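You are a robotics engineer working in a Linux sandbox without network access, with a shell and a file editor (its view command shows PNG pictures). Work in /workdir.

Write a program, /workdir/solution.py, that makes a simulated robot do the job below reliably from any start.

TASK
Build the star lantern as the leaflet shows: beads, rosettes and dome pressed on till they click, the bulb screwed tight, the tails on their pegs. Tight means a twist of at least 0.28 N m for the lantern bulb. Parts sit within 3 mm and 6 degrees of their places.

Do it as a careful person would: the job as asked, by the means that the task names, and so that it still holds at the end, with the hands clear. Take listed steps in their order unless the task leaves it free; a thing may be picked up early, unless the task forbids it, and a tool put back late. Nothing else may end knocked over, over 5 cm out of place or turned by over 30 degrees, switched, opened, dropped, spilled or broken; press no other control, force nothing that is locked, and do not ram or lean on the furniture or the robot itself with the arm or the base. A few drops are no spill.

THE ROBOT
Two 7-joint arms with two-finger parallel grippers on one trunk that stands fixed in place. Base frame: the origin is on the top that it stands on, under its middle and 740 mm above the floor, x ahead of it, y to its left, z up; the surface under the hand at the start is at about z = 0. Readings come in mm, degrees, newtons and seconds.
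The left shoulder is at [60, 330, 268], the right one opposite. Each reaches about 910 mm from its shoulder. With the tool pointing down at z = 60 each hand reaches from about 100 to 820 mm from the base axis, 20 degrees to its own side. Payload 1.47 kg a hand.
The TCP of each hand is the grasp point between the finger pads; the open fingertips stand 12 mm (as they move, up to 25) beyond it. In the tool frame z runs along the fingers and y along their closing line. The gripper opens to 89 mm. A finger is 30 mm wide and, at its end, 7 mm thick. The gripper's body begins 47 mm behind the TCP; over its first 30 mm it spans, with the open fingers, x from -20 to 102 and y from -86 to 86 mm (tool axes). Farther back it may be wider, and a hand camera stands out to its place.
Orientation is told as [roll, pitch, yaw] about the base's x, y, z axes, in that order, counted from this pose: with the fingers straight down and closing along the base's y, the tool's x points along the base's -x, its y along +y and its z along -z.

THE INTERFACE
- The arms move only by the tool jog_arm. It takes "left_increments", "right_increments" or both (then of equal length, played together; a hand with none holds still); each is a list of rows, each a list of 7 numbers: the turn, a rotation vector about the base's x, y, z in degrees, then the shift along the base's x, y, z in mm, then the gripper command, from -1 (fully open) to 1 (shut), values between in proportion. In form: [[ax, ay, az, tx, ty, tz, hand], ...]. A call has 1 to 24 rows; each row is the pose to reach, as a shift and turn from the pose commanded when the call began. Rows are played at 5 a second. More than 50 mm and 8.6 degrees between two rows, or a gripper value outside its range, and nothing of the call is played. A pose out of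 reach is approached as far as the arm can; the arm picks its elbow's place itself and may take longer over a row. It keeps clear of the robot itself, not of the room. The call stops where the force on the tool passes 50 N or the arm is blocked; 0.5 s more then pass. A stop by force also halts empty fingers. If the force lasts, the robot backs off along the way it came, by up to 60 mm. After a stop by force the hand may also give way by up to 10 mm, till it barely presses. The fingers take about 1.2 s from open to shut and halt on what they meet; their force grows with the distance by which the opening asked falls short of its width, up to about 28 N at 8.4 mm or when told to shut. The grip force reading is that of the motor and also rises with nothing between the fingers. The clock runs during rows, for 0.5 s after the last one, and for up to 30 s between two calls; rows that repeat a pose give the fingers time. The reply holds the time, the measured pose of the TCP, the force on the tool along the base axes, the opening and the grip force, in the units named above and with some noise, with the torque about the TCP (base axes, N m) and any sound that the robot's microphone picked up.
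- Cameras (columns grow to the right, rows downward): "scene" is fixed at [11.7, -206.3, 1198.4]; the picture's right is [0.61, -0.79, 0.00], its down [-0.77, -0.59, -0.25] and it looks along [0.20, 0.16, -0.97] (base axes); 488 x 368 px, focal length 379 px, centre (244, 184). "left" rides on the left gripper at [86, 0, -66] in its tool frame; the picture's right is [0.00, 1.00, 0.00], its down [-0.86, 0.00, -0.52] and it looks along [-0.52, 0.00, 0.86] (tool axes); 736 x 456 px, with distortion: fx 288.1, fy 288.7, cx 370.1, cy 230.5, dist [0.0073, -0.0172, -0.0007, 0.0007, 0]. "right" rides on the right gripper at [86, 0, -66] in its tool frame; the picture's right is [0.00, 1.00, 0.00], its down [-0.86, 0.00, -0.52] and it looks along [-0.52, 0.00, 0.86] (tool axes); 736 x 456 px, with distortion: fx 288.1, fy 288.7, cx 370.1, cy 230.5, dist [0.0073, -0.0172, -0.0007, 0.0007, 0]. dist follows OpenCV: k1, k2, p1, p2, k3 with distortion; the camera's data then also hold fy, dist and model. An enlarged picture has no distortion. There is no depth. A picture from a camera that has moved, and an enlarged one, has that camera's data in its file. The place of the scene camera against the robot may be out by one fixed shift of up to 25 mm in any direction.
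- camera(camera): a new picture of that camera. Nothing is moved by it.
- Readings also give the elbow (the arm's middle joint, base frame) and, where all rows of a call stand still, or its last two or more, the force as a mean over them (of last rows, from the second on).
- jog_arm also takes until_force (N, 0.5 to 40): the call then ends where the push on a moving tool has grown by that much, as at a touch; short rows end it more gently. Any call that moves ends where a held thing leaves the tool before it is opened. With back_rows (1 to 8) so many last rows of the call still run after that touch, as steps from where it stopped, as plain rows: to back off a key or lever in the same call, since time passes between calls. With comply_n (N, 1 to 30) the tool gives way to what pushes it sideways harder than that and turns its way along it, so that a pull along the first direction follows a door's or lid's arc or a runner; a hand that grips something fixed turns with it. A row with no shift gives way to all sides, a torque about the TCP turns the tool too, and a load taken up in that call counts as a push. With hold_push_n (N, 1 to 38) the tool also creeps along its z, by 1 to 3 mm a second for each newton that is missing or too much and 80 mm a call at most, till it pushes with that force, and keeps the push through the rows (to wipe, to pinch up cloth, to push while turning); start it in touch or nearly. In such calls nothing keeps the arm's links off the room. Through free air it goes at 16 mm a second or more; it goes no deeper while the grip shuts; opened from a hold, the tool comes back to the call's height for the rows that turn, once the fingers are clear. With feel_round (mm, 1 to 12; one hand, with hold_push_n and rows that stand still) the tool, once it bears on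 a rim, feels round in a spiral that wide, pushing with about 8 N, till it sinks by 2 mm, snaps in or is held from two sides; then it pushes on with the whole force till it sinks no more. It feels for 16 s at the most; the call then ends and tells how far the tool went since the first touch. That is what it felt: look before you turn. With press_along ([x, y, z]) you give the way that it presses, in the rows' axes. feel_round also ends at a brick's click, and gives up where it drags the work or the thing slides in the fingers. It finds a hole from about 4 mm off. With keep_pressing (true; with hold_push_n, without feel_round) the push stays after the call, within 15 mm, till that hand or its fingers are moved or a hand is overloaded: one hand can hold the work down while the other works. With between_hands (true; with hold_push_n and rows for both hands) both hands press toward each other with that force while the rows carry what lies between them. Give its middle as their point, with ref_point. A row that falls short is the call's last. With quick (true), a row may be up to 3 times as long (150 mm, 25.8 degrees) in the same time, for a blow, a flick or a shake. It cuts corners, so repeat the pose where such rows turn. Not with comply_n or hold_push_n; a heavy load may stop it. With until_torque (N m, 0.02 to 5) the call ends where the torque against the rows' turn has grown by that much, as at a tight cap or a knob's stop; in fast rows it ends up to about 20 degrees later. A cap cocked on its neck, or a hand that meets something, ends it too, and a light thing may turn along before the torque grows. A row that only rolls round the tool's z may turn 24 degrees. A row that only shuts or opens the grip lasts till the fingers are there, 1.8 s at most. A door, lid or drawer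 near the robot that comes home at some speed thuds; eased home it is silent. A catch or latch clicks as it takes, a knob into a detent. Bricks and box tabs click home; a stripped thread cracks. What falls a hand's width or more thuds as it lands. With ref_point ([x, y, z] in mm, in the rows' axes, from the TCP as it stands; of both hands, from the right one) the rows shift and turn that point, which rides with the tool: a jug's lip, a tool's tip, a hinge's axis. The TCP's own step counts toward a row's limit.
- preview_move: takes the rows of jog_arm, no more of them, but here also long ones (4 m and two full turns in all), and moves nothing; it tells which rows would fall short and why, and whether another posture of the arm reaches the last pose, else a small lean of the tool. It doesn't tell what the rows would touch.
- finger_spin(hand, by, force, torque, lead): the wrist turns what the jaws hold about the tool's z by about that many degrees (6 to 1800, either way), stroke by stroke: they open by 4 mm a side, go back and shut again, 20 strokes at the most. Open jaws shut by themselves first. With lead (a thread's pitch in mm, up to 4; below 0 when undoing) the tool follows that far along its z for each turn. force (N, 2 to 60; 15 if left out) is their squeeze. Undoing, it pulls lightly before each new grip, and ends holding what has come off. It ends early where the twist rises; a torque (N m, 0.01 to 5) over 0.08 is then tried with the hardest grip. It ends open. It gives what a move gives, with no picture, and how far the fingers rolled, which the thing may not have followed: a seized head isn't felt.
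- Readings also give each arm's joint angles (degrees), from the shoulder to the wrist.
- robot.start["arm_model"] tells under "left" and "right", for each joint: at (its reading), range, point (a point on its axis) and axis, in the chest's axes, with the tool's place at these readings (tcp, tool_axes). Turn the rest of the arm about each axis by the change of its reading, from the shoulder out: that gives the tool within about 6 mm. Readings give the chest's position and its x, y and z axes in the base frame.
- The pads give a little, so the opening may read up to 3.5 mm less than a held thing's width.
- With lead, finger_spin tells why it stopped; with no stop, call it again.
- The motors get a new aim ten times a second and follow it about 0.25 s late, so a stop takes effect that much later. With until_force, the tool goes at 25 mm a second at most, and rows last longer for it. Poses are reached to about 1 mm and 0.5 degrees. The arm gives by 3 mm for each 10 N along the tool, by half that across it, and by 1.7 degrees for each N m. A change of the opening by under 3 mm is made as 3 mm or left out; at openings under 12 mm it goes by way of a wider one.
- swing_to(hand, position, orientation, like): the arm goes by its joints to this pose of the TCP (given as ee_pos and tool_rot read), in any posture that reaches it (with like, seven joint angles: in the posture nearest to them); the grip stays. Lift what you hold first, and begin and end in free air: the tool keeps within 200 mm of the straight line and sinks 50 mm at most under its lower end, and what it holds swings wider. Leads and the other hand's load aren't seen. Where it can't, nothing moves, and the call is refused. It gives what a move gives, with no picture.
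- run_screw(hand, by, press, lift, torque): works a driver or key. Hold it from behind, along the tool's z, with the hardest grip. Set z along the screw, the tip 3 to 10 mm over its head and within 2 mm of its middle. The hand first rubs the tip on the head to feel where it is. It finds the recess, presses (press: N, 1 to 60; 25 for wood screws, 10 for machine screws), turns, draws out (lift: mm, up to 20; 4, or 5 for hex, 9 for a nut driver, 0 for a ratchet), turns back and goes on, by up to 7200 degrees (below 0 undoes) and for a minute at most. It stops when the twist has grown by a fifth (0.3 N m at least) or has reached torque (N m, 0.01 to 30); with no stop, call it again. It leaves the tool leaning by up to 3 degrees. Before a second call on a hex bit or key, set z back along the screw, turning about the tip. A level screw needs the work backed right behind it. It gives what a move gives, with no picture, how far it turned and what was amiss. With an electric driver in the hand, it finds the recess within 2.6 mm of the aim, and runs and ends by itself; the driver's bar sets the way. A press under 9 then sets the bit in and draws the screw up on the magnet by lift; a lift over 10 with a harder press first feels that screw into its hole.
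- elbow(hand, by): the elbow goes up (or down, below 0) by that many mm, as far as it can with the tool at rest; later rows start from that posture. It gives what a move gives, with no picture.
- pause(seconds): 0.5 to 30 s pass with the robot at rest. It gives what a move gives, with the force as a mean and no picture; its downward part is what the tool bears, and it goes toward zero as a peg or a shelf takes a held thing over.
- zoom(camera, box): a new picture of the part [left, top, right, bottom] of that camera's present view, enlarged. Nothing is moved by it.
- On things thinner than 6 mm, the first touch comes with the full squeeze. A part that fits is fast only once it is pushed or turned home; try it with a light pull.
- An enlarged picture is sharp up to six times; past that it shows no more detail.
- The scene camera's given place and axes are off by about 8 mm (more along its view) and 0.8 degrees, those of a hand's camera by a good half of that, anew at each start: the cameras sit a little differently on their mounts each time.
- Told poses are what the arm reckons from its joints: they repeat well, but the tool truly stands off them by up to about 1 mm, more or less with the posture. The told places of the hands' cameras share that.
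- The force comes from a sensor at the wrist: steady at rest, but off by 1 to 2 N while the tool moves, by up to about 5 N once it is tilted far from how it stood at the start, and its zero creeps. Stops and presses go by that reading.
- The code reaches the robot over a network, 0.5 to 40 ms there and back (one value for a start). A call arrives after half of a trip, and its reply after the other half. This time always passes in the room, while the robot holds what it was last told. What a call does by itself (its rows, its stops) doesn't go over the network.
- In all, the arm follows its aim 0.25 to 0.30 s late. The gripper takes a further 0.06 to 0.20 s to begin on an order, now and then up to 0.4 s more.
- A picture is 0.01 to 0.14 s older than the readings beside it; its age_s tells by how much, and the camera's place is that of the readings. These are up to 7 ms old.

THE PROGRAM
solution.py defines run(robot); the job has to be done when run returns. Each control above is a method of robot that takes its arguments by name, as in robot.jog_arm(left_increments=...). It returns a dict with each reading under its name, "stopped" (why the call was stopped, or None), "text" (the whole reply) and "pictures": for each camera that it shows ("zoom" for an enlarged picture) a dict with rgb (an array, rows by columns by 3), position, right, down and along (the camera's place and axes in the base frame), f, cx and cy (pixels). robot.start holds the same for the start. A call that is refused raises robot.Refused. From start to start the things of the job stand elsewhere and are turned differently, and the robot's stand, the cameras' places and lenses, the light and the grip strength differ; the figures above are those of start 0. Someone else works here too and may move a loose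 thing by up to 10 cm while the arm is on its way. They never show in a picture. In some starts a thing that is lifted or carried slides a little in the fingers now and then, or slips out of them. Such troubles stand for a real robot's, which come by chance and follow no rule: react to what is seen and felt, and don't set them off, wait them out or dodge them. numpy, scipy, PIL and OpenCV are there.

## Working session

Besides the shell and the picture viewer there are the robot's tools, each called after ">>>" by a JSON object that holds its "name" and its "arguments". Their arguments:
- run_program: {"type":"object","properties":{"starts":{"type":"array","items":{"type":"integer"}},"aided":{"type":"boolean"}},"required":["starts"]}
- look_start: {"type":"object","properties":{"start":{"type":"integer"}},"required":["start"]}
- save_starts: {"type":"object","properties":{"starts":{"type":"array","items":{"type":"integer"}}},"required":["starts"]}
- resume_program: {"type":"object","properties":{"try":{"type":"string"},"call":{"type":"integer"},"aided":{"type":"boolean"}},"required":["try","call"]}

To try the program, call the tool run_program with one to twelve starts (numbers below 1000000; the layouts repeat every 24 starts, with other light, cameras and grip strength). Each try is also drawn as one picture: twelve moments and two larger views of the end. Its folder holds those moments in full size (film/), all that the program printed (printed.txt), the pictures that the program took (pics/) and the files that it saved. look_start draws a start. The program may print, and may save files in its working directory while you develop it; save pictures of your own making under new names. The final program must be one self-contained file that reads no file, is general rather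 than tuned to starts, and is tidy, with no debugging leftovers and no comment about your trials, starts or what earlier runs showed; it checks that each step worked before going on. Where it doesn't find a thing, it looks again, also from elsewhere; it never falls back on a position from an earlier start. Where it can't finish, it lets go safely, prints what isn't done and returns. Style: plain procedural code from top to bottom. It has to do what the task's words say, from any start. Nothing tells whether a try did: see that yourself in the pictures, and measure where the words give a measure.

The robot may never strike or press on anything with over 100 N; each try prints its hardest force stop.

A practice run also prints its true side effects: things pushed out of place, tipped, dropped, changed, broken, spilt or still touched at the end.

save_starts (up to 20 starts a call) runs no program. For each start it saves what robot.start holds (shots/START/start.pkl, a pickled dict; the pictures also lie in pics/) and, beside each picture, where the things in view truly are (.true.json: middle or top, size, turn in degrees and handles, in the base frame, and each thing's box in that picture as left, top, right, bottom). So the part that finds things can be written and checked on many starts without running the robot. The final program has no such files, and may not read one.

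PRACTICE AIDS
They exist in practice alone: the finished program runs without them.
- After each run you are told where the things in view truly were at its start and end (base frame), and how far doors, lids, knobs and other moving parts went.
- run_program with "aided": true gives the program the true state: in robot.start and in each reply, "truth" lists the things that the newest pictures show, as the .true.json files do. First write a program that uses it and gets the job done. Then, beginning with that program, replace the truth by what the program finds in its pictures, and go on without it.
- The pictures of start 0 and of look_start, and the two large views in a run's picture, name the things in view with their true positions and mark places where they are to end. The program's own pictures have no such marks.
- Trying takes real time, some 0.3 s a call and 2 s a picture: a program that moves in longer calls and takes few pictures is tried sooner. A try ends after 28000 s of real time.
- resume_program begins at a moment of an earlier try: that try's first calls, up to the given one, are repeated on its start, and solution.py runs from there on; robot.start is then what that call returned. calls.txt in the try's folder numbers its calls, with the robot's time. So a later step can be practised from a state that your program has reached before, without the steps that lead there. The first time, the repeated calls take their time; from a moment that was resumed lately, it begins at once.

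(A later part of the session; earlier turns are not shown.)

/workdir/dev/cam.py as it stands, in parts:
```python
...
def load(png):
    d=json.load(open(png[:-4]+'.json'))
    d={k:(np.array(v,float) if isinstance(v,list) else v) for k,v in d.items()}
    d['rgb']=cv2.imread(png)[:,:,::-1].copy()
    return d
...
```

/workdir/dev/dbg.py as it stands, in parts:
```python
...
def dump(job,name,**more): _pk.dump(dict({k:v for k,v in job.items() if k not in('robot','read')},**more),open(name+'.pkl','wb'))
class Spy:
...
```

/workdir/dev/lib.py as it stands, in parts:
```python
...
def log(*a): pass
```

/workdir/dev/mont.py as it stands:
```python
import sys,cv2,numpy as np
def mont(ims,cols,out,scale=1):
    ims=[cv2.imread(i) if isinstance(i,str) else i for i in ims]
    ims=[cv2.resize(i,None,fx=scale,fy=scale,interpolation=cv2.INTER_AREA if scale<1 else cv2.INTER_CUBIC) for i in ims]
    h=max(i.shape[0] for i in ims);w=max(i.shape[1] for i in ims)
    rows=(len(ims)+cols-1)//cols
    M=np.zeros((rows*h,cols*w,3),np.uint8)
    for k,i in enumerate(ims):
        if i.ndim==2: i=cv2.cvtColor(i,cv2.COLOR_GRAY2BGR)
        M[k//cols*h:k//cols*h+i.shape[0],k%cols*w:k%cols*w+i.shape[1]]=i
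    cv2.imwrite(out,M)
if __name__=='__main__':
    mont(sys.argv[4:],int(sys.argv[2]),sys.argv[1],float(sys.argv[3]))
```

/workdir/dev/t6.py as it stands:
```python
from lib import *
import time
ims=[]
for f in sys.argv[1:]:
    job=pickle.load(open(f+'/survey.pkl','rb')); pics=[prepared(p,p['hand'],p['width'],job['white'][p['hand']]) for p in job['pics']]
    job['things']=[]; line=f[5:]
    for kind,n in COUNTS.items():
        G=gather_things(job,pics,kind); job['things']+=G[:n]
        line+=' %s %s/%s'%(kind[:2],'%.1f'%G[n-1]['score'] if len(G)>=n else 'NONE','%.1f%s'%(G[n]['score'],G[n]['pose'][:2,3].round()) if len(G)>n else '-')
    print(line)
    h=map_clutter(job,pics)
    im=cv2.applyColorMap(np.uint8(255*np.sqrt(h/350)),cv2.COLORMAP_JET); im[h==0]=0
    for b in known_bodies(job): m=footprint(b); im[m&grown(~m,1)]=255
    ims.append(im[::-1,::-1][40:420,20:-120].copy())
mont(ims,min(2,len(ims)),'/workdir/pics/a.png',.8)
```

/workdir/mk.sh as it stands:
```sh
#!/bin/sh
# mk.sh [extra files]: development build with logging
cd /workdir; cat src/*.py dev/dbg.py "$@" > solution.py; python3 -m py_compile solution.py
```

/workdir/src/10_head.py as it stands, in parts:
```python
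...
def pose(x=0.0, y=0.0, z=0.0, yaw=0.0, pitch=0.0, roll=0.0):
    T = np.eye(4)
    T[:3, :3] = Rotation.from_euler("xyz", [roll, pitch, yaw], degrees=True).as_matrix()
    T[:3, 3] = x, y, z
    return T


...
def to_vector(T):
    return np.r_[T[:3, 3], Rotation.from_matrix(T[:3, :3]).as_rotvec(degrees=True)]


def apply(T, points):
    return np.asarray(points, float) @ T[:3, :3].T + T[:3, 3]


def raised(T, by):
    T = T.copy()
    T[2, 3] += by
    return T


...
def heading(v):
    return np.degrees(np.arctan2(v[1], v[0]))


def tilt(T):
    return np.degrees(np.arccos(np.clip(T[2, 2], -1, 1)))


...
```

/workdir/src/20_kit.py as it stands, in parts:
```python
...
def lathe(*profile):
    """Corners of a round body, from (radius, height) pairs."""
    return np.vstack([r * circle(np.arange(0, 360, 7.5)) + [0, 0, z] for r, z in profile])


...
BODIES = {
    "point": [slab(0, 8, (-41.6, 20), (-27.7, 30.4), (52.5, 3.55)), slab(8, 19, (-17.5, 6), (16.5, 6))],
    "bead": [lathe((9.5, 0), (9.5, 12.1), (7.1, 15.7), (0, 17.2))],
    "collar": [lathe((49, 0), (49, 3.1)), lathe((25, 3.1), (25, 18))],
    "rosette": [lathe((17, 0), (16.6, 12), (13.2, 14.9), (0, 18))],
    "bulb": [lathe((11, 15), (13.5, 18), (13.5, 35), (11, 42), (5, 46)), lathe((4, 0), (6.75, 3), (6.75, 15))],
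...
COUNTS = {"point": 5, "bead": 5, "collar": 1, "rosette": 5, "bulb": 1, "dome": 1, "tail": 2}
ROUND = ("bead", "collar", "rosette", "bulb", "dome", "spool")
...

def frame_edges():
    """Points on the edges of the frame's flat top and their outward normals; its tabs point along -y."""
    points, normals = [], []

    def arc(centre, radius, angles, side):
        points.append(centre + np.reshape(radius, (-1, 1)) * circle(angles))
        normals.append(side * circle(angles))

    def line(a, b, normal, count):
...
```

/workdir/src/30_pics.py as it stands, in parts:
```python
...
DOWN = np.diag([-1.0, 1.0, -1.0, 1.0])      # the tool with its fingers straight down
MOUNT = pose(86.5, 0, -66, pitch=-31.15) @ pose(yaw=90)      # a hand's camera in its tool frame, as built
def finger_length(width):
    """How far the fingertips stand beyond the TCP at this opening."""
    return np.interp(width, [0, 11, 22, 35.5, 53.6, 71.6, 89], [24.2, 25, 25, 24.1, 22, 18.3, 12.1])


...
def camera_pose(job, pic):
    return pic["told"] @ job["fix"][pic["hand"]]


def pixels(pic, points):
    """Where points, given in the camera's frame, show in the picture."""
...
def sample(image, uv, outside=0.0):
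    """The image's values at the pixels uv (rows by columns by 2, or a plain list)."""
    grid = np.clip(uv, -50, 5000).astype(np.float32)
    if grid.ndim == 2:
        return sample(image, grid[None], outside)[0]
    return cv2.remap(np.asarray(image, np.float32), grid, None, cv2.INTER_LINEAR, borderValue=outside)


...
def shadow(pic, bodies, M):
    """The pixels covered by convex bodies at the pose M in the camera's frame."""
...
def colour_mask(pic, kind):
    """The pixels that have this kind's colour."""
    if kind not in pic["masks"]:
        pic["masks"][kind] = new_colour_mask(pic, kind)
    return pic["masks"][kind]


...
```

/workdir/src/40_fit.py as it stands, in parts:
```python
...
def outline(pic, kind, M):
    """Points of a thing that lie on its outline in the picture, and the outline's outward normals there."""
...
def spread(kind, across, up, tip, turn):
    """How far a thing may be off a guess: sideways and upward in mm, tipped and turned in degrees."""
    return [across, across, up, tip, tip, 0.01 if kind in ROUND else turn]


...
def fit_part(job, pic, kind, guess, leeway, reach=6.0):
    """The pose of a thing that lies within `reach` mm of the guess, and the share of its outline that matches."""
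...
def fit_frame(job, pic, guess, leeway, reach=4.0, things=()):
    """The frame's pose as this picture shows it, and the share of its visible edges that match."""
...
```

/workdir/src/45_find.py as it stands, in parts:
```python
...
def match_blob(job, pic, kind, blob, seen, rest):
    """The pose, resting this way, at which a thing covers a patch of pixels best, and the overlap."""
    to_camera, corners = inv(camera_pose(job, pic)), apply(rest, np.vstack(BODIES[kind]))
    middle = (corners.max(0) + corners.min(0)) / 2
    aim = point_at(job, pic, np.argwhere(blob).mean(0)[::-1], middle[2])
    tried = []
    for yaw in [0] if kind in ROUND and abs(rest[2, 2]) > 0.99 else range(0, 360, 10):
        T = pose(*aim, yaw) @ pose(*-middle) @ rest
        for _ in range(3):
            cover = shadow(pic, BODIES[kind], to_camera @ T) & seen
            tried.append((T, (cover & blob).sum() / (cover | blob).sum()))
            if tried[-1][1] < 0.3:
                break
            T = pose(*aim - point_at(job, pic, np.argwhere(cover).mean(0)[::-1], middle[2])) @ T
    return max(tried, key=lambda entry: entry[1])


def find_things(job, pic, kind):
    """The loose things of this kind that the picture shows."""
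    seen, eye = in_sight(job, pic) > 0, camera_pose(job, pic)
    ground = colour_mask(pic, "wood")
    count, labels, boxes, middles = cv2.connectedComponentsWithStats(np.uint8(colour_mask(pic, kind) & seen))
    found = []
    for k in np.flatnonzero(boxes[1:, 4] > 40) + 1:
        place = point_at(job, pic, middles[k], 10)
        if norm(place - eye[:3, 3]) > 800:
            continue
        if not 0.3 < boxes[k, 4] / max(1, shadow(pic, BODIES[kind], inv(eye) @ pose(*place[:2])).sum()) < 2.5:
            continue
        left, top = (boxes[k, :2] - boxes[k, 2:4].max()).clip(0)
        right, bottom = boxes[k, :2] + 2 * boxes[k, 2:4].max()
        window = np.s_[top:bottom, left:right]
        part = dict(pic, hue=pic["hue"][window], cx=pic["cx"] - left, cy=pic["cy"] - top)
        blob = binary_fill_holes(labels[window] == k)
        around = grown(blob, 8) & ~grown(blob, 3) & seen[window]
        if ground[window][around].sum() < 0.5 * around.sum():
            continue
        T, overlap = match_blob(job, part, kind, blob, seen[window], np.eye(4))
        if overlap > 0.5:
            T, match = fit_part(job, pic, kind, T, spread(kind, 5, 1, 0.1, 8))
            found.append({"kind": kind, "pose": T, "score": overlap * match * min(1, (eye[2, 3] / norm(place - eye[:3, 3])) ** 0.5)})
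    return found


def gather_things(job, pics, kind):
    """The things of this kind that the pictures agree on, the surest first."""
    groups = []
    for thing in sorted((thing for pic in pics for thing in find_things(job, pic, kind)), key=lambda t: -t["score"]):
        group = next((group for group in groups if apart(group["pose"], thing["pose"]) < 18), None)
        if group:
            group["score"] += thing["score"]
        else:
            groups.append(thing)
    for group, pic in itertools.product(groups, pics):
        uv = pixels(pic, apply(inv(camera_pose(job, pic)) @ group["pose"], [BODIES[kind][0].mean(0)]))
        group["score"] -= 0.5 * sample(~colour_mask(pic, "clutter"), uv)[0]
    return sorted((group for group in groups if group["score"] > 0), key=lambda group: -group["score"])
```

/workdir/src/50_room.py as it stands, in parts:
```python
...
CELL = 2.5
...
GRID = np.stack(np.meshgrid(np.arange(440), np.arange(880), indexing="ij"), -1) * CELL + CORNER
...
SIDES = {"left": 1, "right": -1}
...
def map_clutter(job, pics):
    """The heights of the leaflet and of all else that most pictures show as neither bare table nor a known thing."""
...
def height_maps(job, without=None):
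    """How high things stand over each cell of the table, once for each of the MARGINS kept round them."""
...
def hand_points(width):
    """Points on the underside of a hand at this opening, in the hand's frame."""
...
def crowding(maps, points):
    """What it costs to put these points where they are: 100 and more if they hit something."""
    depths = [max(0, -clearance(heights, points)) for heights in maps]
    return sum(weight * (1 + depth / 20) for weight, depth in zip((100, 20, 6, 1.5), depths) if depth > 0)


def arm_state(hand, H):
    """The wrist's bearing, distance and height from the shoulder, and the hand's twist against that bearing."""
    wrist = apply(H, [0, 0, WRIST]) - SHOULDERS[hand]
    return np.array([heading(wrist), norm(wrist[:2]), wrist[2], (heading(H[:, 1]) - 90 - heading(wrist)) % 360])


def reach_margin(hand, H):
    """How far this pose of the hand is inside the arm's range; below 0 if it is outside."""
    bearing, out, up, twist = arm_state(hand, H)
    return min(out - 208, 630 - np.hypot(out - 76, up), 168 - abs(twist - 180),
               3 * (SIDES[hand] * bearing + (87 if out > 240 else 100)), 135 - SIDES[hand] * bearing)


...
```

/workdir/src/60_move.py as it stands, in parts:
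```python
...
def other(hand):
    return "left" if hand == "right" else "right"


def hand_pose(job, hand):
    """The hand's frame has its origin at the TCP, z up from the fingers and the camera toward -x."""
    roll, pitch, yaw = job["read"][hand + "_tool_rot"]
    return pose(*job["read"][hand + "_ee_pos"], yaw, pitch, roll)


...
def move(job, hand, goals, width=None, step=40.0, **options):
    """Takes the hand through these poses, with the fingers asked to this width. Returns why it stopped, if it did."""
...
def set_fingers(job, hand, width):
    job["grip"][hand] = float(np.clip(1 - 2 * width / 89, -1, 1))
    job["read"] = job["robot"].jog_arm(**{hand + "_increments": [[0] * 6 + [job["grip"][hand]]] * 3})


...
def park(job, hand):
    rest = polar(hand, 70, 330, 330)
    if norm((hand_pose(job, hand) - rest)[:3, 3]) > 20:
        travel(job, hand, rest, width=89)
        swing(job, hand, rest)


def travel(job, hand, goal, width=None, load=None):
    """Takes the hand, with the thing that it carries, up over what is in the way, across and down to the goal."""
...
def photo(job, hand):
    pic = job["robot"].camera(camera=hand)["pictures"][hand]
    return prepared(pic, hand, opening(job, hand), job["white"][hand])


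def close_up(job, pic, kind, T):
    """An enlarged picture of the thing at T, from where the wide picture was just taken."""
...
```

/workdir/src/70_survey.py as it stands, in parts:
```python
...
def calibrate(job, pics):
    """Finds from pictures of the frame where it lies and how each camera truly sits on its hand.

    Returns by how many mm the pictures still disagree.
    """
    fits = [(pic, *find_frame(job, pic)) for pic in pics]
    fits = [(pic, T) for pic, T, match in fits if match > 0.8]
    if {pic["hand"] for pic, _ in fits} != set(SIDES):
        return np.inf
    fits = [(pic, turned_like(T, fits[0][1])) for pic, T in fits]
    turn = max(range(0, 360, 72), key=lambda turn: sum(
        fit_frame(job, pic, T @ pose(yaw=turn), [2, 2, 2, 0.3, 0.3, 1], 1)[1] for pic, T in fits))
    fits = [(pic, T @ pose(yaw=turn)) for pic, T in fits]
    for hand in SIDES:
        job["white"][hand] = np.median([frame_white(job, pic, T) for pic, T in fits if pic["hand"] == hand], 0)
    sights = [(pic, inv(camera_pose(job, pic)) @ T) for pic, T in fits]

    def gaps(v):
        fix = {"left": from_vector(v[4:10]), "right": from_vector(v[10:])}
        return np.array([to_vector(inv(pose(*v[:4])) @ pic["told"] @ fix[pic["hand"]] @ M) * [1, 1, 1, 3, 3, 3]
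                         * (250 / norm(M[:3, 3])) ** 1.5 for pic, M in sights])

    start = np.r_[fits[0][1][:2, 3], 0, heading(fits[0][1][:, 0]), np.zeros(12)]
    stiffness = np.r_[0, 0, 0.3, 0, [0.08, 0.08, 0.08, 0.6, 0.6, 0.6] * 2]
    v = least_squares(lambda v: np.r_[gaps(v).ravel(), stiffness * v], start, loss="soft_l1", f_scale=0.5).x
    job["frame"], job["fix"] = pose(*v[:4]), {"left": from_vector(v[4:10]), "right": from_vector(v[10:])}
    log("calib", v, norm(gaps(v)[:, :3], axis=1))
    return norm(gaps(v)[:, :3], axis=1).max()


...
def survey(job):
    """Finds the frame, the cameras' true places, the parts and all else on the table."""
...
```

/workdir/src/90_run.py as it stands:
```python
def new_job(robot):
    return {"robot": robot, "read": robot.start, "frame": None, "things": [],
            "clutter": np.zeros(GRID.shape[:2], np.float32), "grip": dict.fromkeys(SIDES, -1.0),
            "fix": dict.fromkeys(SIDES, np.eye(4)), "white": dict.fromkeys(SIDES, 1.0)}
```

View /workdir/pics/a.png

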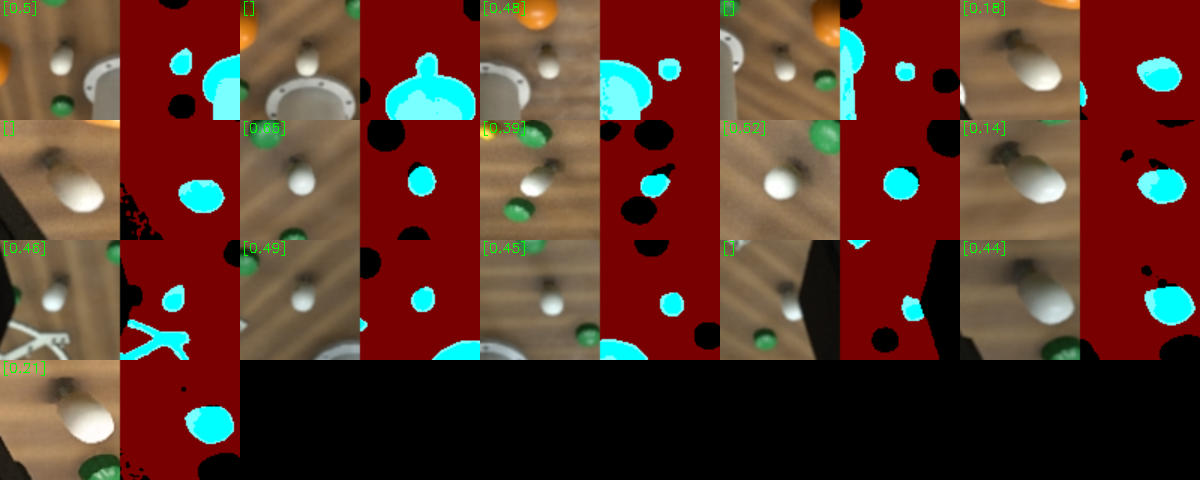

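```bash
cd /workdir && python3 - <<'E'
s=open('/workdir/src/45_find.py').read()
s=s.replace('''    to_camera, corners = inv(camera_pose(job, pic)), apply(rest, np.vstack(BODIES[kind]))
''','''    bodies = [BULB_TOP] if kind == "bulb" and tilt(rest) < 10 else BODIES[kind]
    to_camera, corners = inv(camera_pose(job, pic)), apply(rest, np.vstack(bodies))
''').replace('''            cover = shadow(pic, BODIES[kind], to_camera @ T) & seen
''','''            cover = shadow(pic, bodies, to_camera @ T) & seen
''')
s=s.replace('''            found.append({"kind": kind, "pose": T, "score": overlap * match * min(1, (eye[2, 3] / norm(place - eye[:3, 3])) ** 0.5)})
''','''            shown = sample(seen, pixels(pic, apply(inv(eye) @ T, outline(pic, kind, inv(eye) @ T)[0]))).mean()
            steep = eye[2, 3] / norm(place - eye[:3, 3])
            found.append({"kind": kind, "pose": T, "score": overlap * match * shown * steep ** 0.5, "seat": None})
''').replace('< 18), None)','< 1.2 * radius_of(kind) + 6), None)')
s=s.replace('''        group["score"] -= 0.5 * sample(~colour_mask(pic, "clutter"), uv)[0]
''','''        group["score"] -= 0.4 * sample(~colour_mask(pic, "clutter"), uv)[0]
''')
open('/workdir/src/45_find.py','w').write(s)
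s=open('/workdir/src/20_kit.py').read()
s=s.replace('HOLES =','BULB_TOP = lathe((13.5, 28), (13.5, 35), (11, 42), (5, 46))      # lower down the glass takes the table\'s colour\nHOLES =')
s=s.replace('def frame_edges','''# Where each kind is gripped: how far along its x, how high the fingertips stay, and its width there.
GRIPS = {"point": (0, 10.5, 12), "bead": (0, 2.5, 19), "collar": (0, 5.5, 50), "rosette": (0, 2.5, 34),
         "bulb": (0, 19, 27), "dome": (0, 14, 51), "tail": (4, 2, 20)}
# The places on the frame, and the height at which a part on its way down first meets its peg.
SEATS = {"point": [pose(yaw=90 + 72 * k) @ pose(74, 0, 6) for k in range(5)],
         "bead": [pose(yaw=90 + 72 * k) @ pose(104, 0, 14) for k in range(5)],
         "collar": [pose(z=14)],
         "rosette": [pose(yaw=126 + 72 * k) @ pose(97, 0, 6) for k in range(5)],
         "bulb": [pose(z=28)],
         "dome": [pose(z=33)],
         "tail": [pose(x, -130, 6, -90) for x in (-80, 80)]}
ENTRIES = {"point": 23, "bead": 23, "collar": 41, "rosette": 15, "bulb": 41, "dome": 76, "tail": 20}


def radius_of(kind):
    return norm(np.vstack(BODIES[kind])[:, :2], axis=1).max()


def frame_edges''').replace('0.1)}\n\n\n# Where','0.1)}\n# Where')
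open('/workdir/src/20_kit.py','w').write(s)
s=open('/workdir/src/70_survey.py').read()
s=s.replace('''for pic in pics]
    return pics
''','''for pic in pics]
    job["things"] = [thing for kind, count in COUNTS.items() for thing in gather_things(job, pics, kind)[:count]]
    job["clutter"] = map_clutter(job, pics)
    return pics
''')
open('/workdir/src/70_survey.py','w').write(s)
E
python3 dev/t6.py runs/013_*
cat > src/75_plan.py <<'E'
# ---------------------------------------------------------------- choosing grips

LEANS = np.array([0, 7, -7, 14, -14, 21, -21, 28, -28, 36, 44])


def grip_pose(kind, turn, lean):
    """The hand's pose in the frame of the part that it holds."""
    along, height, width = GRIPS[kind]
    slant = np.radians(lean)
    return (pose(along, 0, height + 13 * abs(np.sin(slant)), turn) @ pose(-4 * np.sin(slant), pitch=lean)
            @ pose(z=finger_length(width)))


def turns_of(kind):
    return range(0, 360, 15 if kind in ROUND else 180)


def grip_costs(maps, kind, T, headroom):
    """What it costs to hold a part that is at T, by hand, lean and turn; infinite where the arm can't."""
    points = hand_points(GRIPS[kind][2] + 12)
    costs = np.full((2, len(LEANS), len(turns_of(kind))), np.inf)
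    for (j, lean), (k, turn) in itertools.product(enumerate(LEANS), enumerate(turns_of(kind))):
        H = T @ grip_pose(kind, turn, lean)
        for i, hand in enumerate(SIDES):
            margin = min(reach_margin(hand, H), reach_margin(hand, raised(H, headroom)))
            if margin > 0:
                costs[i, j, k] = (crowding(maps, apply(H, points)) + 20 / (margin + 5) + (lean / 10) ** 2
                                  + abs(arm_state(hand, H)[3] - 180) / 200)
    return costs


def best_grip(kind, taking, leaving):
    """The cheapest way to take a part and to leave it: its cost, the hand, and the grip at either end."""
    total = taking[..., :, None] + leaving[..., None, :]
    if kind not in ROUND:
        total = np.where(np.eye(total.shape[-1]), total, np.inf)
    i, j, first, second = np.unravel_index(total.argmin(), total.shape)
    return total.min(), list(SIDES)[i], *(grip_pose(kind, turns_of(kind)[k], LEANS[j]) for k in (first, second))


def free_spots(maps, kind, near):
    """Places on the table with room for a part and the fingers round it, the nearest first."""
    room = cv2.distanceTransform(np.uint8(maps[0] == 0), cv2.DIST_L2, 5) * CELL
    spots = GRID[::4, ::4][room[::4, ::4] > min(radius_of(kind) + 30, 75)]
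    chosen = []
    for spot in spots[norm(spots - near[:2, 3], axis=1).argsort()]:
        if all(norm(spot - earlier) > 70 for earlier in chosen):
            chosen.append(spot)
    return chosen


def plan(job, kind):
    """The next move of a part of this kind: straight to a seat or, where no hand does that well, to a better spot."""
    loose = [thing for thing in job["things"] if thing["kind"] == kind and thing["seat"] is None]
    taken = [thing["seat"] for thing in job["things"] if thing["kind"] == kind]
    upright = (LEANS[:, None] / 6) ** 2 + np.where(abs(LEANS[:, None]) > 15, np.inf, 0)
    maps = height_maps(job)
    takings = [(thing, grip_costs(height_maps(job, thing), kind, thing["pose"], 70)) for thing in loose]
    seatings = [(k, upright + grip_costs(maps, kind, job["frame"] @ seat, 50))
                for k, seat in enumerate(SEATS[kind]) if k not in taken]
    options = [(*best_grip(kind, taking, seating), thing, k, None)
               for (thing, taking), (k, seating) in itertools.product(takings, seatings)]
    detour = 8
    floor = min(taking.min() for _, taking in takings) + min(seating.min() for _, seating in seatings) + detour
    for spot in free_spots(maps, kind, job["frame"])[:16]:
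        if min(option[0] for option in options) < floor + 6:
            break
        for yaw in [0] if kind in ROUND else range(0, 360, 20):
            T = pose(*spot, 0, yaw) @ pose(-np.vstack(BODIES[kind])[:, 0].mean())
            there = grip_costs(maps, kind, T, 70)
            onward = detour + min(best_grip(kind, there, seating)[0] for _, seating in seatings)
            options += [(*best_grip(kind, taking + onward, there), thing, None, T) for thing, taking in takings]
    return dict(zip(("cost", "hand", "taking", "leaving", "thing", "seat", "spot"), min(options, key=lambda o: o[0])))


E
cat > src/80_work.py <<'E'
# ---------------------------------------------------------------- handling parts

def seen_hand(pic):
    """The hand's pose as its camera's told place has it."""
    return pic["told"] @ inv(DOWN @ MOUNT)


def check_place(job, hand, thing):
    """Looks whether a loose thing is still where it was, and notes exactly where. Returns whether it is."""
    pic, kind = photo(job, hand), thing["kind"]
    T, match = fit_part(job, pic, kind, thing["pose"], spread(kind, 6, 0.5, 0.1, 6), 8)
    log("check", kind, to_vector(inv(thing["pose"]) @ T), match)
    if match < 0.4:
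        return False
    thing["pose"] = pose(*T[:2, 3], 0, heading(T[:, 0]))
    return True


def pick(job, hand, thing, grip):
    kind = thing["kind"]
    width = GRIPS[kind][2]
    travel(job, hand, raised(thing["pose"] @ grip, 70), width + 16)
    if not check_place(job, hand, thing):
        return False
    H = thing["pose"] @ grip
    move(job, hand, [raised(H, np.vstack(BODIES[kind])[:, 2].max() - GRIPS[kind][1] + 8)])
    if move(job, hand, [H], until_force=6):
        return False
    set_fingers(job, hand, 0)
    pic = photo(job, hand)
    T, match = fit_part(job, close_up(job, pic, kind, thing["pose"]), kind, thing["pose"], spread(kind, 3, 0.5, 0.3, 3), 4)
    thing["held"] = inv(seen_hand(pic)) @ T
    log("gripped", kind, to_vector(grip @ thing["held"]), T[2, 3], match)
    return True


def measure(job, hand, thing):
    pic, kind = photo(job, hand), thing["kind"]
    guess = seen_hand(pic) @ thing["held"]
    thing["pose"], match = fit_part(job, close_up(job, pic, kind, guess), kind, guess, spread(kind, 2, 0.7, 1, 2), 3)
    frame, frame_match = fit_frame(job, pic, job["frame"], [3, 3, 1, 0.2, 0.2, 1], 4, job["things"])
    log("measure", kind, to_vector(inv(guess) @ thing["pose"]), match, "frame", to_vector(inv(job["frame"]) @ frame), frame_match)
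    thing["held"] = inv(seen_hand(pic)) @ thing["pose"]
    job["frame"] = pose(*frame[:2, 3], 0, heading(frame[:, 0]))
    return frame


E
cat > dev/x2.py <<'E'
def place(job, step):
    hand, thing = step["hand"], step["thing"]; kind = thing["kind"]
    if step["seat"] is None:
        H = step["spot"] @ step["leaving"]
        travel(job, hand, raised(H, 10), load=thing)
        move(job, hand, [raised(H, -4)], until_force=3)
        thing["pose"] = step["spot"]
    else:
        seat = SEATS[kind][step["seat"]]
        up = ENTRIES[kind] - seat[2, 3]
        travel(job, hand, raised(job["frame"] @ seat @ step["leaving"], up + 6), load=thing)
        for k in range(2):
            frame = measure(job, hand, thing)
            T = thing["pose"]; goal = frame @ seat
            flat = pose(*T[:3, 3], heading(T[:, 0]))
            goal = pose(*goal[:3, 3], heading((T if kind in ROUND else goal)[:, 0]))
            log("off", to_vector(inv(goal) @ T))
            H = goal @ inv(flat) @ hand_pose(job, hand)
            if k == 0: move(job, hand, [raised(H, up + 3)])
        log("goal", H[:3, 3])
        move(job, hand, [raised(H, -4)], until_force=3)
        log("touch", (hand_pose(job, hand) - H)[:3, 3])
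        if kind == "bulb": return False
        if kind in ("bead", "rosette", "dome"):
            move(job, hand, [raised(H, -15)], until_force=28)
            log("press", (hand_pose(job, hand) - H)[:3, 3])
        frame = measure(job, hand, thing)
        log("seated", to_vector(inv(frame @ seat) @ thing["pose"]))
        thing["seat"], thing["pose"] = step["seat"], job["frame"] @ seat
    set_fingers(job, hand, GRIPS[kind][2] + 12)
    move(job, hand, [raised(hand_pose(job, hand), 45)])
    return True

def run(robot):
    job=new_job(Spy(robot))
    survey(job)
    for kind in COUNTS:
        for n in range(12):
            if not [t for t in job["things"] if t["kind"]==kind and t["seat"] is None]: break
            step=plan(job,kind)
            log("PLAN",kind,step["cost"],step["hand"],step["thing"]["pose"][:2,3],"lean",tilt(step["taking"]),"seat",step["seat"],None if step["spot"] is None else step["spot"][:2,3])
            if step["cost"]>1e3: break
            park(job,other(step["hand"]))
            if not pick(job,step["hand"],step["thing"],step["taking"]): return
            if not place(job,step):
                dump(job,'job',step=step); return
E
./mk.sh dev/x2.py
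```

```text
013_start0 po 2.9/- be 1.8/- co 4.8/- ro 3.4/0.2[ 819. -429.] bu 4.1/0.1[562.  72.] do 3.7/- ta 0.2/-
013_start14 po 2.8/- be 2.1/- co 5.3/- ro 3.4/- bu 3.3/0.4[ 651. -124.] do 0.7/- ta 1.4/-
013_start19 po 2.2/- be 2.4/- co 4.4/- ro 1.0/- bu 3.0/0.2[733. -82.] do 2.9/- ta NONE/-
013_start22 po 0.4/- be 0.3/- co 3.6/- ro 3.0/- bu 1.6/0.3[ 332. -798.] do 4.0/- ta 0.5/-
013_start6 po 2.7/- be 0.5/- co 4.3/- ro 1.6/- bu 2.9/0.2[703. -23.] do 3.3/0.1[-159.  821.] ta 2.5/-
013_start8 po 0.9/0.2[272. 923.] be 2.8/0.1[-66. 527.] co 2.9/- ro 2.5/- bu 3.9/0.3[ 330. -675.] do 4.8/- ta 1.3/-
```

>>> {"name": "run_program", "arguments": {"starts": [0], "aided": true}}

```text
start 0: the program ran to its end; ended at 622 s after 438 calls; force stops 0; side effects: sl bulb is still touched; picture: runs/014_start0/film.png
truly, at the start (base frame, mm): lantern frame middle [292.0, -186.0, 21.0], turned -176.0 degrees; red star point middle [293.0, 285.0, 10.0], turned 176.0 degrees; red star point middle [165.0, 95.0, 10.0], turned -32.0 degrees; red star point middle [163.0, 252.0, 10.0], turned 74.0 degrees; red star point middle [186.0, 392.0, 10.0], turned -111.0 degrees; red star point middle [346.0, 34.0, 10.0], turned 43.0 degrees; blue collar middle [422.0, 202.0, 9.0], turned -9.0 degrees; pink lantern tail middle [555.0, 305.0, 7.0], turned -52.0 degrees; pink lantern tail middle [424.0, 336.0, 7.0], turned 166.0 degrees; yellow bead middle [470.0, -463.0, 9.0], turned -60.0 degrees; green rosette middle [176.0, -474.0, 9.0], turned -47.0 degrees; yellow bead middle [315.0, -455.0, 9.0], turned 168.0 degrees; green rosette middle [300.0, -387.0, 9.0], turned 127.0 degrees; yellow bead middle [246.0, -375.0, 9.0], turned 176.0 degrees; green rosette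 middle [117.0, -491.0, 9.0], turned -170.0 degrees; yellow bead middle [213.0, -550.0, 9.0], turned -78.0 degrees
truly, at the end (base frame, mm): lantern frame middle [299.0, -181.0, 21.0], turned -176.0 degrees; red star point middle [375.0, -204.0, 16.0], turned -13.0 degrees; red star point middle [226.0, -214.0, 16.0], turned -157.0 degrees; red star point middle [248.0, -125.0, 16.0], turned 131.0 degrees; red star point middle [412.0, -118.0, 16.0], turned -68.0 degrees; red star point middle [339.0, -118.0, 16.0], turned 58.0 degrees; blue collar middle [300.0, -185.0, 23.0], turned -65.0 degrees; pink lantern tail middle [555.0, 305.0, 7.0], turned -52.0 degrees; pink lantern tail middle [424.0, 336.0, 7.0], turned 166.0 degrees; yellow bead middle [365.0, -95.0, 23.0], turned -13.0 degrees; green rosette middle [205.0, -162.0, 15.0], turned 14.0 degrees; yellow bead middle [204.0, -224.0, 24.0], turned 169.0 degrees; green rosette middle [362.0, -258.0, 15.0], turned -148.0 degrees; yellow bead middle [232.0, -107.0, 24.0], turned -47.0 degrees; green rosette middle [240.0, -361.0, 9.0], turned -140.0 degrees; yellow bead middle [307.0, -287.0, 23.0], turned 60.0 degrees
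```

```bash
cd /workdir; sed -i 's/ | \(left\|right\) joints allow.*//; s/\(left\|right\) joints allow.*//' runs/014_start0/log.txt; grep -v '#' runs/014_start0/log.txt | cut -c1-150 | head -70
```

```text
calib [ 292.78 -189.79    0.45 -175.6    -2.51    0.91    6.22    0.1     0.32   -0.05    2.25    1.48    5.28    0.27   -0.24   -0.12] [0.71 1.47 0.1
PLAN point 2.46 right [339.9   30.84] lean 0.0 seat 2 None
check point [-1.39 -1.5   1.51 -0.    0.13 -0.24] 0.95
gripped point [ 2.18  0.    0.88  0.4  -0.    0.35] 1.04 0.78
measure point [ 0.07 -0.01  0.32  0.07 -0.    0.02] 0.96 frame [ 0.86  0.02 -0.05  0.05 -0.03 -0.04] 0.95
off [ 1.43 -0.9  24.76  0.66 -0.02  0.1 ]
measure point [ 0.1   0.04  0.11  0.06 -0.04  0.01] 0.94 frame [ 0.06  0.14  0.24  0.05 -0.03 -0.01] 0.95
off [ 0.63 -0.47 19.99  0.74 -0.08  0.06]
goal [ 329.77 -128.19   40.61]
touch [-0.67  0.49  0.39]
measure point [-0.2  -0.14 -0.16 -0.74  0.03 -0.05] 0.73 frame [-0.7  -1.27  0.48  0.06 -0.01  0.11] 0.92
seated [-1.29  0.72  0.35 -0.07 -0.07 -0.06]
PLAN point 32.88 left [157.72 249.4 ] lean 28.0 seat None [357.27  42.29]
check point [ 0.16 -5.15 -0.17  0.01  0.04 -0.44] 0.72
gripped point [-3.12 -0.24 -0.06 -0.39 -0.2  -0.38] 0.42 0.66
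PLAN point 2.57 left [357.27  42.29] lean 0.0 seat 3 None
check point [-2.78  0.54 -0.24 -0.01 -0.06 -0.12] 0.92
gripped point [-0.4   0.18  0.49  0.25  0.01  0.12] 0.95 0.86
measure point [-0.16 -0.16  0.43  0.14  0.17  0.02] 0.91 frame [-0.74  0.26  0.49  0.07 -0.04  0.05] 0.99
off [-0.44  0.81 23.19  0.62  0.56 -0.44]
measure point [-0.12  0.22 -0.08 -0.11  0.01  0.04] 0.91 frame [ 0.08 -0.08  0.47  0.06 -0.06 -0.02] 0.99
off [ 0.33 -0.25 20.19  0.5   0.59  0.14]
goal [ 245.13 -131.71   41.41]
touch [ 0.07 -0.59  0.39]
measure point [ 0.21 -0.15 -0.08 -0.19 -0.16 -0.09] 0.8 frame [ 0.12 -0.31  0.6   0.1  -0.06 -0.  ] 0.97
seated [-0.55  0.02  0.47  0.22  0.29  0.06]
PLAN point 52.11 left [185.26 396.53] lean 44.0 seat None [432.73  27.71]
check point [-1.98  2.44  2.3  -0.    0.04 -0.25] 1.0
gripped point [-0.66 -0.63 -0.93  0.09 -0.01  1.1 ] -1.3 0.53
PLAN point 2.53 left [432.73  27.71] lean 0.0 seat 0 None
check point [-1.27 -0.94 -1.71 -0.02  0.03  0.21] 0.93
gripped point [ 2.39 -0.08 -0.24  0.14 -0.03  0.39] 0.51 0.72
measure point [ 0.4   0.09  0.41  0.07 -0.21 -0.09] 0.86 frame [ 0.13  0.1   0.43  0.02 -0.1   0.01] 0.97
off [-129.83   86.31   47.03    0.42   -0.23   20.62]
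measure point [ 0.   -0.09  0.13 -0.13 -0.02 -0.02] 0.9 frame [-0.05 -0.01  0.43  0.02 -0.11 -0.  ] 0.96
off [-129.84   86.29   47.06    0.28   -0.27   20.65]
goal [ 298.89 -259.8    41.64]
touch [ 74.91 136.2   47.06]
measure point [-0.    0.    0.01  0.01  0.   -0.  ] 0.88 frame [-0.01  0.02  0.41  0.02 -0.11  0.  ] 0.97
seated [-129.84   86.2    47.32    0.41   -0.26   20.64]
PLAN point 159.72 right [284.52 282.29] lean 0.0 seat 1 None
check point [-8.35 -6.56  0.66  0.02  0.01 -0.45] 0.44
gripped point [ 2.75 -2.23  2.39  0.2   0.56  0.3 ] 2.68 0.35
measure point [-5.98  2.1  -1.15  0.37 -0.81  0.01] 0.92 frame [ 0.43 -0.18  0.65 -0.02 -0.01 -0.09] 0.83
off [-3.28 -0.36 22.97  0.46 -0.25  0.36]
measure point [-0.24 -0.03 -0.34  0.12  0.14  0.03] 0.94 frame [-0.29  0.27  0.9  -0.    0.01  0.02] 0.81
off [-0.6  -0.03 19.59  0.6  -0.15 -0.1 ]
goal [ 368.49 -205.9    41.41]
touch [-0.19 -0.7   0.29]
measure point [-0.06  0.05 -0.19  0.06 -0.09  0.08] 0.84 frame [-0.63  0.16  1.01  0.03  0.    0.05] 0.76
seated [-0.57 -0.55  0.27  0.67 -0.18 -0.08]
PLAN point 196.55 left [143.24 105.88] lean 0.0 seat 4 None
check point [15.26  2.21  3.92  0.01 -0.01  0.32] 0.53
gripped point [ 4.46 -0.1   0.23  0.23  0.14  0.11] 0.71 0.81
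measure point [ 0.2   0.02  0.32 -0.3  -0.08  0.09] 0.89 frame [-0.06 -0.22  0.58  0.08  0.05  0.11] 0.9
off [ 5.2   0.21 23.27 -0.06 -0.11 -0.15]
measure point [-0.04  0.   -0.09 -0.11  0.02  0.02] 0.91 frame [-0.13  0.01  0.41  0.07  0.04 -0.01] 0.89
off [ 0.15  0.51 20.5  -0.17 -0.11  0.38]
goal [ 229.85 -215.2    41.6 ]
touch [-0.25  0.    8.  ]
measure point [ 0.05  0.01  0.01  0.   -0.11 -0.03] 0.86 frame [ 0.51  0.05  0.47  0.07  0.07 -0.05] 0.89
seated [-0.34  0.03  8.38 -0.29 -0.2   0.43]
PLAN bead 136.43 right [ 471.84 -460.46] lean 0.0 seat 2 None
check bead [-2.85 -2.72  2.11 -0.03 -0.02  0.  ] 0.92
gripped bead [-0.48 -0.06 -0.51  0.14 -0.2  -0.17] -0.8 0.95
measure bead [-0.01  2.52 -0.31  0.07  0.05  0.  ] 0.24 frame [ 0.17  0.33  0.64  0.07  0.11 -0.14] 0.8
off [-0.64  2.14 14.34  0.42 -0.49  0.  ]
measure bead [-0.5   0.09 -0.08  0.08 -0.02  0.  ] 0.21 frame [-0.05 -0.29  0.82  0.04  0.1   0.02] 0.8
off [-1.06 -0.33 11.1   0.55 -0.41  0.  ]
goal [ 350.58 -100.22   42.9 ]
```

View /workdir/runs/014_start0/film.png

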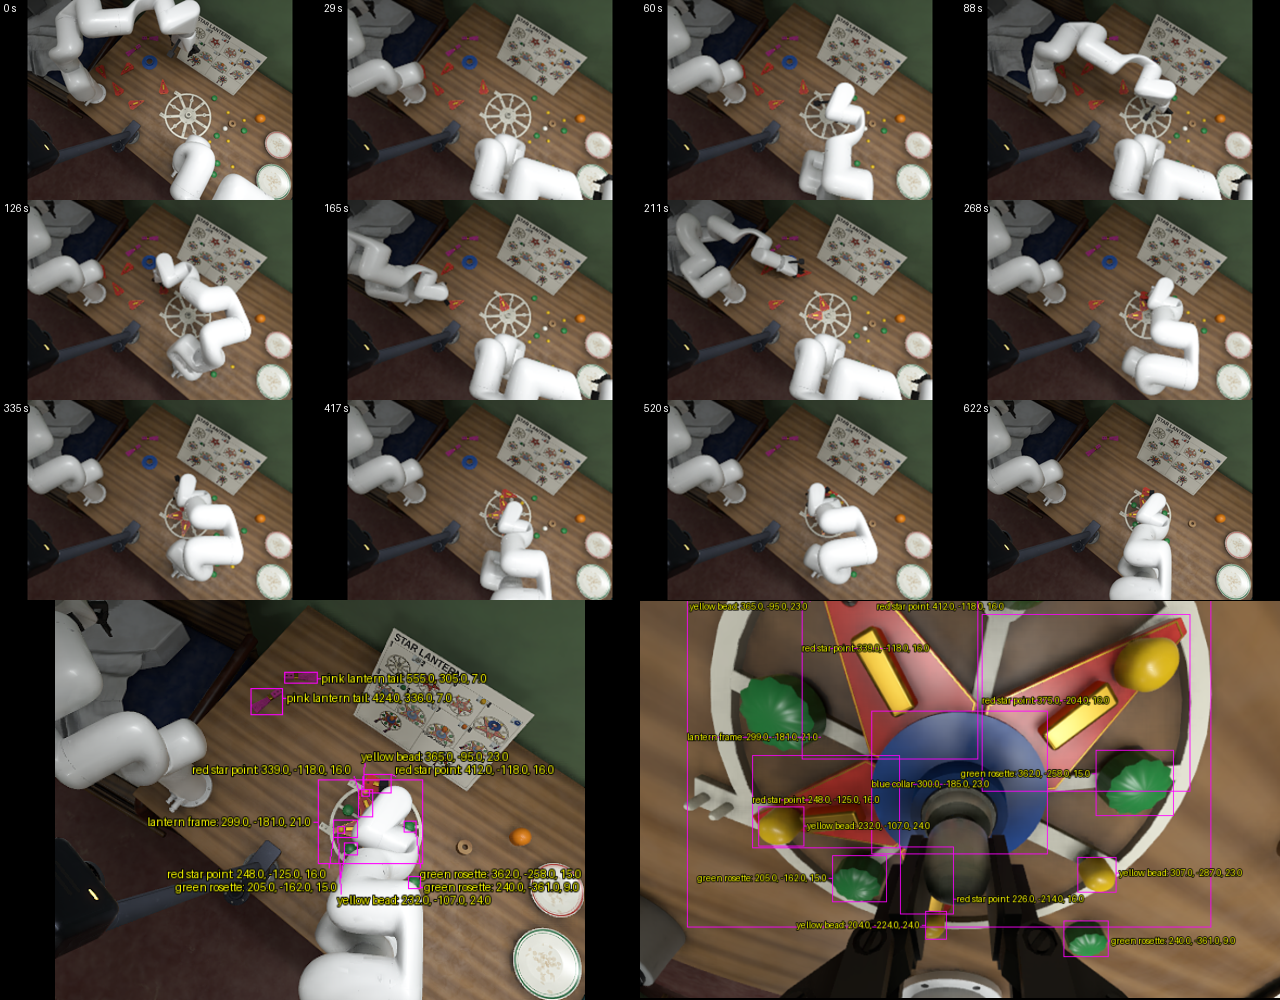

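```bash
cd /workdir && grep -n 'reach\|REFUS' runs/014_start0/log.txt | cut -c1-290 | head -8; grep 'PLAN\|touch\|press\|seated\|sound' runs/014_start0/log.txt | tail -n +18 | sed 's/the force on the tool changed by as much as was asked//' | cut -c1-230 | head -64
```

```text
154:   # 122 t226 jog_ar l  [373.7, -123.7, 88.8] [-0.2, 0.0, 114.9] F [0.1, 0.2, -0.1] w 12.0 27.7 left hand out of reach, approached as far as the arm can: row 9 (row 9: joint 1 at its end (1 is at the shoulder); short by 25.0 mm and 3.0 degrees)
159:   # 125 t227 jog_ar l  [373.8, -123.7, 88.7] [-0.2, 0.0, 114.9] F [0.3, 0.3, -0.1] w 12.0 28.1 left hand out of reach, approached as far as the arm can: row 1 (row 1: joint 1 at its end (1 is at the shoulder); short by 39.0 mm and 5.0 degrees)
165:   # 128 t228 jog_ar l {'until_force': 3} [373.8, -123.6, 88.7] [-0.2, 0.0, 114.9] F [0.1, 0.3, -0.1] w 12.0 28.0 left hand out of reach, approached as far as the arm can: row 1 (row 1: joint 1 at its end (1 is at the shoulder); short by 33.0 mm and 4.0 degrees)
586:   # 401 t578 jog_ar l  [256.3, -336.8, 101.6] [-0.2, 13.9, 106.8] F [-0.3, 0.2, 0.4] w 50.4 0.1 left hand out of reach, approached as far as the arm can: row 5 (row 5: the arm would meet the other arm; short by 25.0 mm and 2.0 degrees)
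589:   # 403 t579 jog_ar l  [256.4, -336.5, 101.6] [-0.2, 14.0, 106.8] F [-0.2, 0.2, 0.1] w 50.4 0.1 left hand out of reach, approached as far as the arm can: row 1 (row 1: the arm would meet the other arm; short by 28.0 mm and 1.0 degrees)
590:   # 404 t580 jog_ar l {'until_force': 6} [256.4, -336.5, 101.7] [-0.2, 14.0, 106.8] F [-0.3, 0.3, 0.2] w 50.4 0.0 left hand out of reach, approached as far as the arm can: row 1 (row 1: the arm would meet the other arm; short by 39.0 mm and 1.0 degrees)
596:   # 409 t588 jog_ar l  [258.0, -275.5, 144.6] [0.2, 14.0, -134.0] F [-0.6, 0.2, 0.2] w 0.0 22.3 left hand out of reach, approached as far as the arm can: row 1 (row 1: the arm would meet the other arm; short by 6.0 mm and 6.0 degrees)
601:   # 412 t589 jog_ar l  [257.9, -275.6, 144.8] [0.2, 13.9, -134.0] F [-0.5, 0.2, 0.1] w 0.0 22.4 left hand out of reach, approached as far as the arm can: row 1 (row 1: the arm would meet the other arm; short by 24.0 mm and 0.0 degrees)
PLAN bead 136.43 right [ 471.84 -460.46] lean 0.0 seat 2 None
touch [-0.58 -0.28  6.4 ]
press [2.82 1.72 3.7 ]
seated [ 1.39 -2.3   3.57  0.33 -0.62 -0.08]
PLAN bead 141.05 right [ 247.06 -376.27] lean 7.0 seat 3 None
touch [ 0.44 -0.37  5.01]
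press [ 1.04  2.03 -1.39]
seated [ 0.46 -0.08 -1.85  0.43 -1.05 15.62]
PLAN bead 139.95 right [ 451.03 -364.51] lean 0.0 seat 1 None
touch [0.3  0.18 4.95]
press [ 2.6  -0.22 -1.25]
seated [ -2.82   0.72  -0.95  -0.18  -0.41 -44.84]
PLAN bead 159.03 right [ 211.36 -547.94] lean 0.0 seat 0 None
touch [-0.95 -0.44  4.28]
press [ 2.05  0.46 -4.62]
seated [   3.15   -2.71   -4.56   -0.46   -0.64 -135.99]
PLAN bead 171.78 right [ 313.47 -450.37] lean 14.0 seat 4 None
touch [-0.4  -0.34  5.5 ]
press [ 2.3   2.16 -4.1 ]
seated [  0.09  -3.94  -3.85   0.23   1.21 150.04]
PLAN collar 3.41 left [421.68 204.61] lean 0.0 seat 0 None
touch [0.68 0.14 0.09]
seated [ -0.78  -0.41   0.21  -0.    -0.12 119.74]
PLAN rosette 9.67 right [ 421.03 -493.88] lean 0.0 seat 1 None
touch [ 0.8   0.76 14.99]
press [ 7.2   2.06 14.29]
seated [ 7.99 -0.76 13.96 -1.07 -5.06  0.32]
PLAN rosette 10.23 right [ 300.89 -388.34] lean 0.0 seat 0 None
touch [0.46 0.65 6.49]
press [ 1.26  0.95 -1.91]
seated [  0.48  -1.47  -0.48   0.56   0.98 134.41]
PLAN rosette 10.36 right [ 476.88 -252.06] lean 0.0 seat 2 None
touch [-0.37 -0.53  0.29]
press [ 1.83  2.37 -2.01]
seated [  0.28   1.26  -0.71   0.09   0.96 165.65]
PLAN rosette 14.79 right [ 177.62 -473.16] lean 7.0 seat 3 None
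touch [0.64 0.06 2.12]
press [-0.26 -0.04 -1.28]
seated [   0.48    1.07    0.45    1.     -0.57 -104.25]
PLAN rosette 161.34 right [ 117.66 -488.9 ] lean 14.0 seat None [ 240. -360.]
PLAN rosette 13.88 left [ 240. -360.] lean 14.0 seat 4 None
touch [ 38.75 -11.2   37.12]
press [ 38.65 -11.2   37.12]
seated [ -10.57   38.87   37.      0.18    0.19 -119.43]
PLAN bulb 0.5 right [ 346.94 -400.73] lean 0.0 seat 0 None
touch [0.08 0.1  5.14]
```

```bash
cd /workdir && grep "until_force': 28" runs/014_start0/log.txt | sed 's/the force on the tool changed by as much as was asked/FORCE/' | cut -c1-330; tail -3 runs/014_start0/calls.txt | cut -c1-300; ls runs/014_start0/pics | tail -8; python3 - <<'E'
import pickle
s=pickle.load(open('/workdir/shots/0/start.pkl','rb'))
print(s.keys()); print(s['arm_model']['left']['range'],s['arm_model']['right']['range'])
E
python3 dev/mont.py pics/a.png 6 .3 $(ls runs/014_start0/pics/*zoom*.png | tail -n +22 | awk 'NR%4==2||NR%4==3' | head -24)
```

```text
   # 199 t337 jog_ar r {'until_force': 28} [353.4, -98.5, 46.6] [0.0, 0.5, -121.5] F [0.1, -0.5, -0.1] w 18.8 27.8 
   # 219 t359 jog_ar r {'until_force': 28} [222.9, -102.4, 44.2] [0.1, -7.1, -49.5] F [0.4, 0.1, 0.5] w 18.8 28.0 
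   # 238 t379 jog_ar r {'until_force': 28} [398.0, -213.5, 43.2] [0.1, 0.4, 166.2] F [0.3, -0.4, 0.1] w 18.8 28.7 
   # 258 t401 jog_ar r {'until_force': 28} [304.6, -291.2, 38.7] [0.0, 0.0, -100.9] F [-0.9, -0.1, 0.9] w 18.8 27.9 
   # 277 t419 jog_ar r {'until_force': 28} [208.6, -222.8, 42.1] [0.4, -14.2, -157.2] F [-0.3, -1.0, 1.6] w 18.4 27.6 
   # 321 t478 jog_ar r {'until_force': 28} [394.1, -147.1, 48.9] [-1.6, 1.4, 173.2] F [0.0, -0.7, 1.6] w 33.2 28.1 
   # 341 t498 jog_ar r {'until_force': 28} [362.2, -258.2, 30.9] [-0.1, -0.1, -108.8] F [-0.4, -0.5, -1.8] w 33.2 27.3 
   # 361 t518 jog_ar r {'until_force': 28} [290.4, -87.1, 30.6] [-0.1, 0.0, 170.5] F [-1.2, 0.5, 0.7] w 34.0 28.0 
   # 380 t539 jog_ar r {'until_force': 28} [206.7, -159.8, 32.4] [-0.1, -6.7, -133.0] F [-0.5, -0.4, -2.7] w 33.6 27.7 
   # 416 t591 jog_ar l {'until_force': 28} [257.9, -275.6, 144.8] [0.2, 13.9, -134.0] F [-0.6, 0.2, 0.1] w 0.0 22.1 left hand out of reach, approached as far as the arm can: row 1 (row 1: the arm would meet the other arm; short by 33.0 mm and 0.0 degrees)
436 620.7 s camera
437 620.7 s zoom
438 622.2 s jog_arm
476_right.json
476_right.png
477_zoom.json
477_zoom.png
479_right.json
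479_right.png
480_zoom.json
480_zoom.png
dict_keys(['stopped', 'text', 'time_s', 'left_ee_pos', 'left_tool_rot', 'left_wrist_force', 'left_wrist_torque', 'left_width', 'left_finger_force', 'left_joint angles', 'left_elbow', 'right_ee_pos', 'right_tool_rot', 'right_wrist_force', 'right_wrist_torque', 'right_width', 'right_finger_force', 'right_joint angles', 'right_elbow', 'chest position', 'chest axes', 'pictures', 'arm_model'])
[[-175.0, 175.0], [-116.0, 118.0], [-175.0, 175.0], [-3.0, 181.0], [-175.0, 175.0], [-95.0, 178.0], [-175.0, 175.0]] [[-175.0, 175.0], [-116.0, 118.0], [-175.0, 175.0], [-3.0, 181.0], [-175.0, 175.0], [-95.0, 178.0], [-175.0, 175.0]]
```

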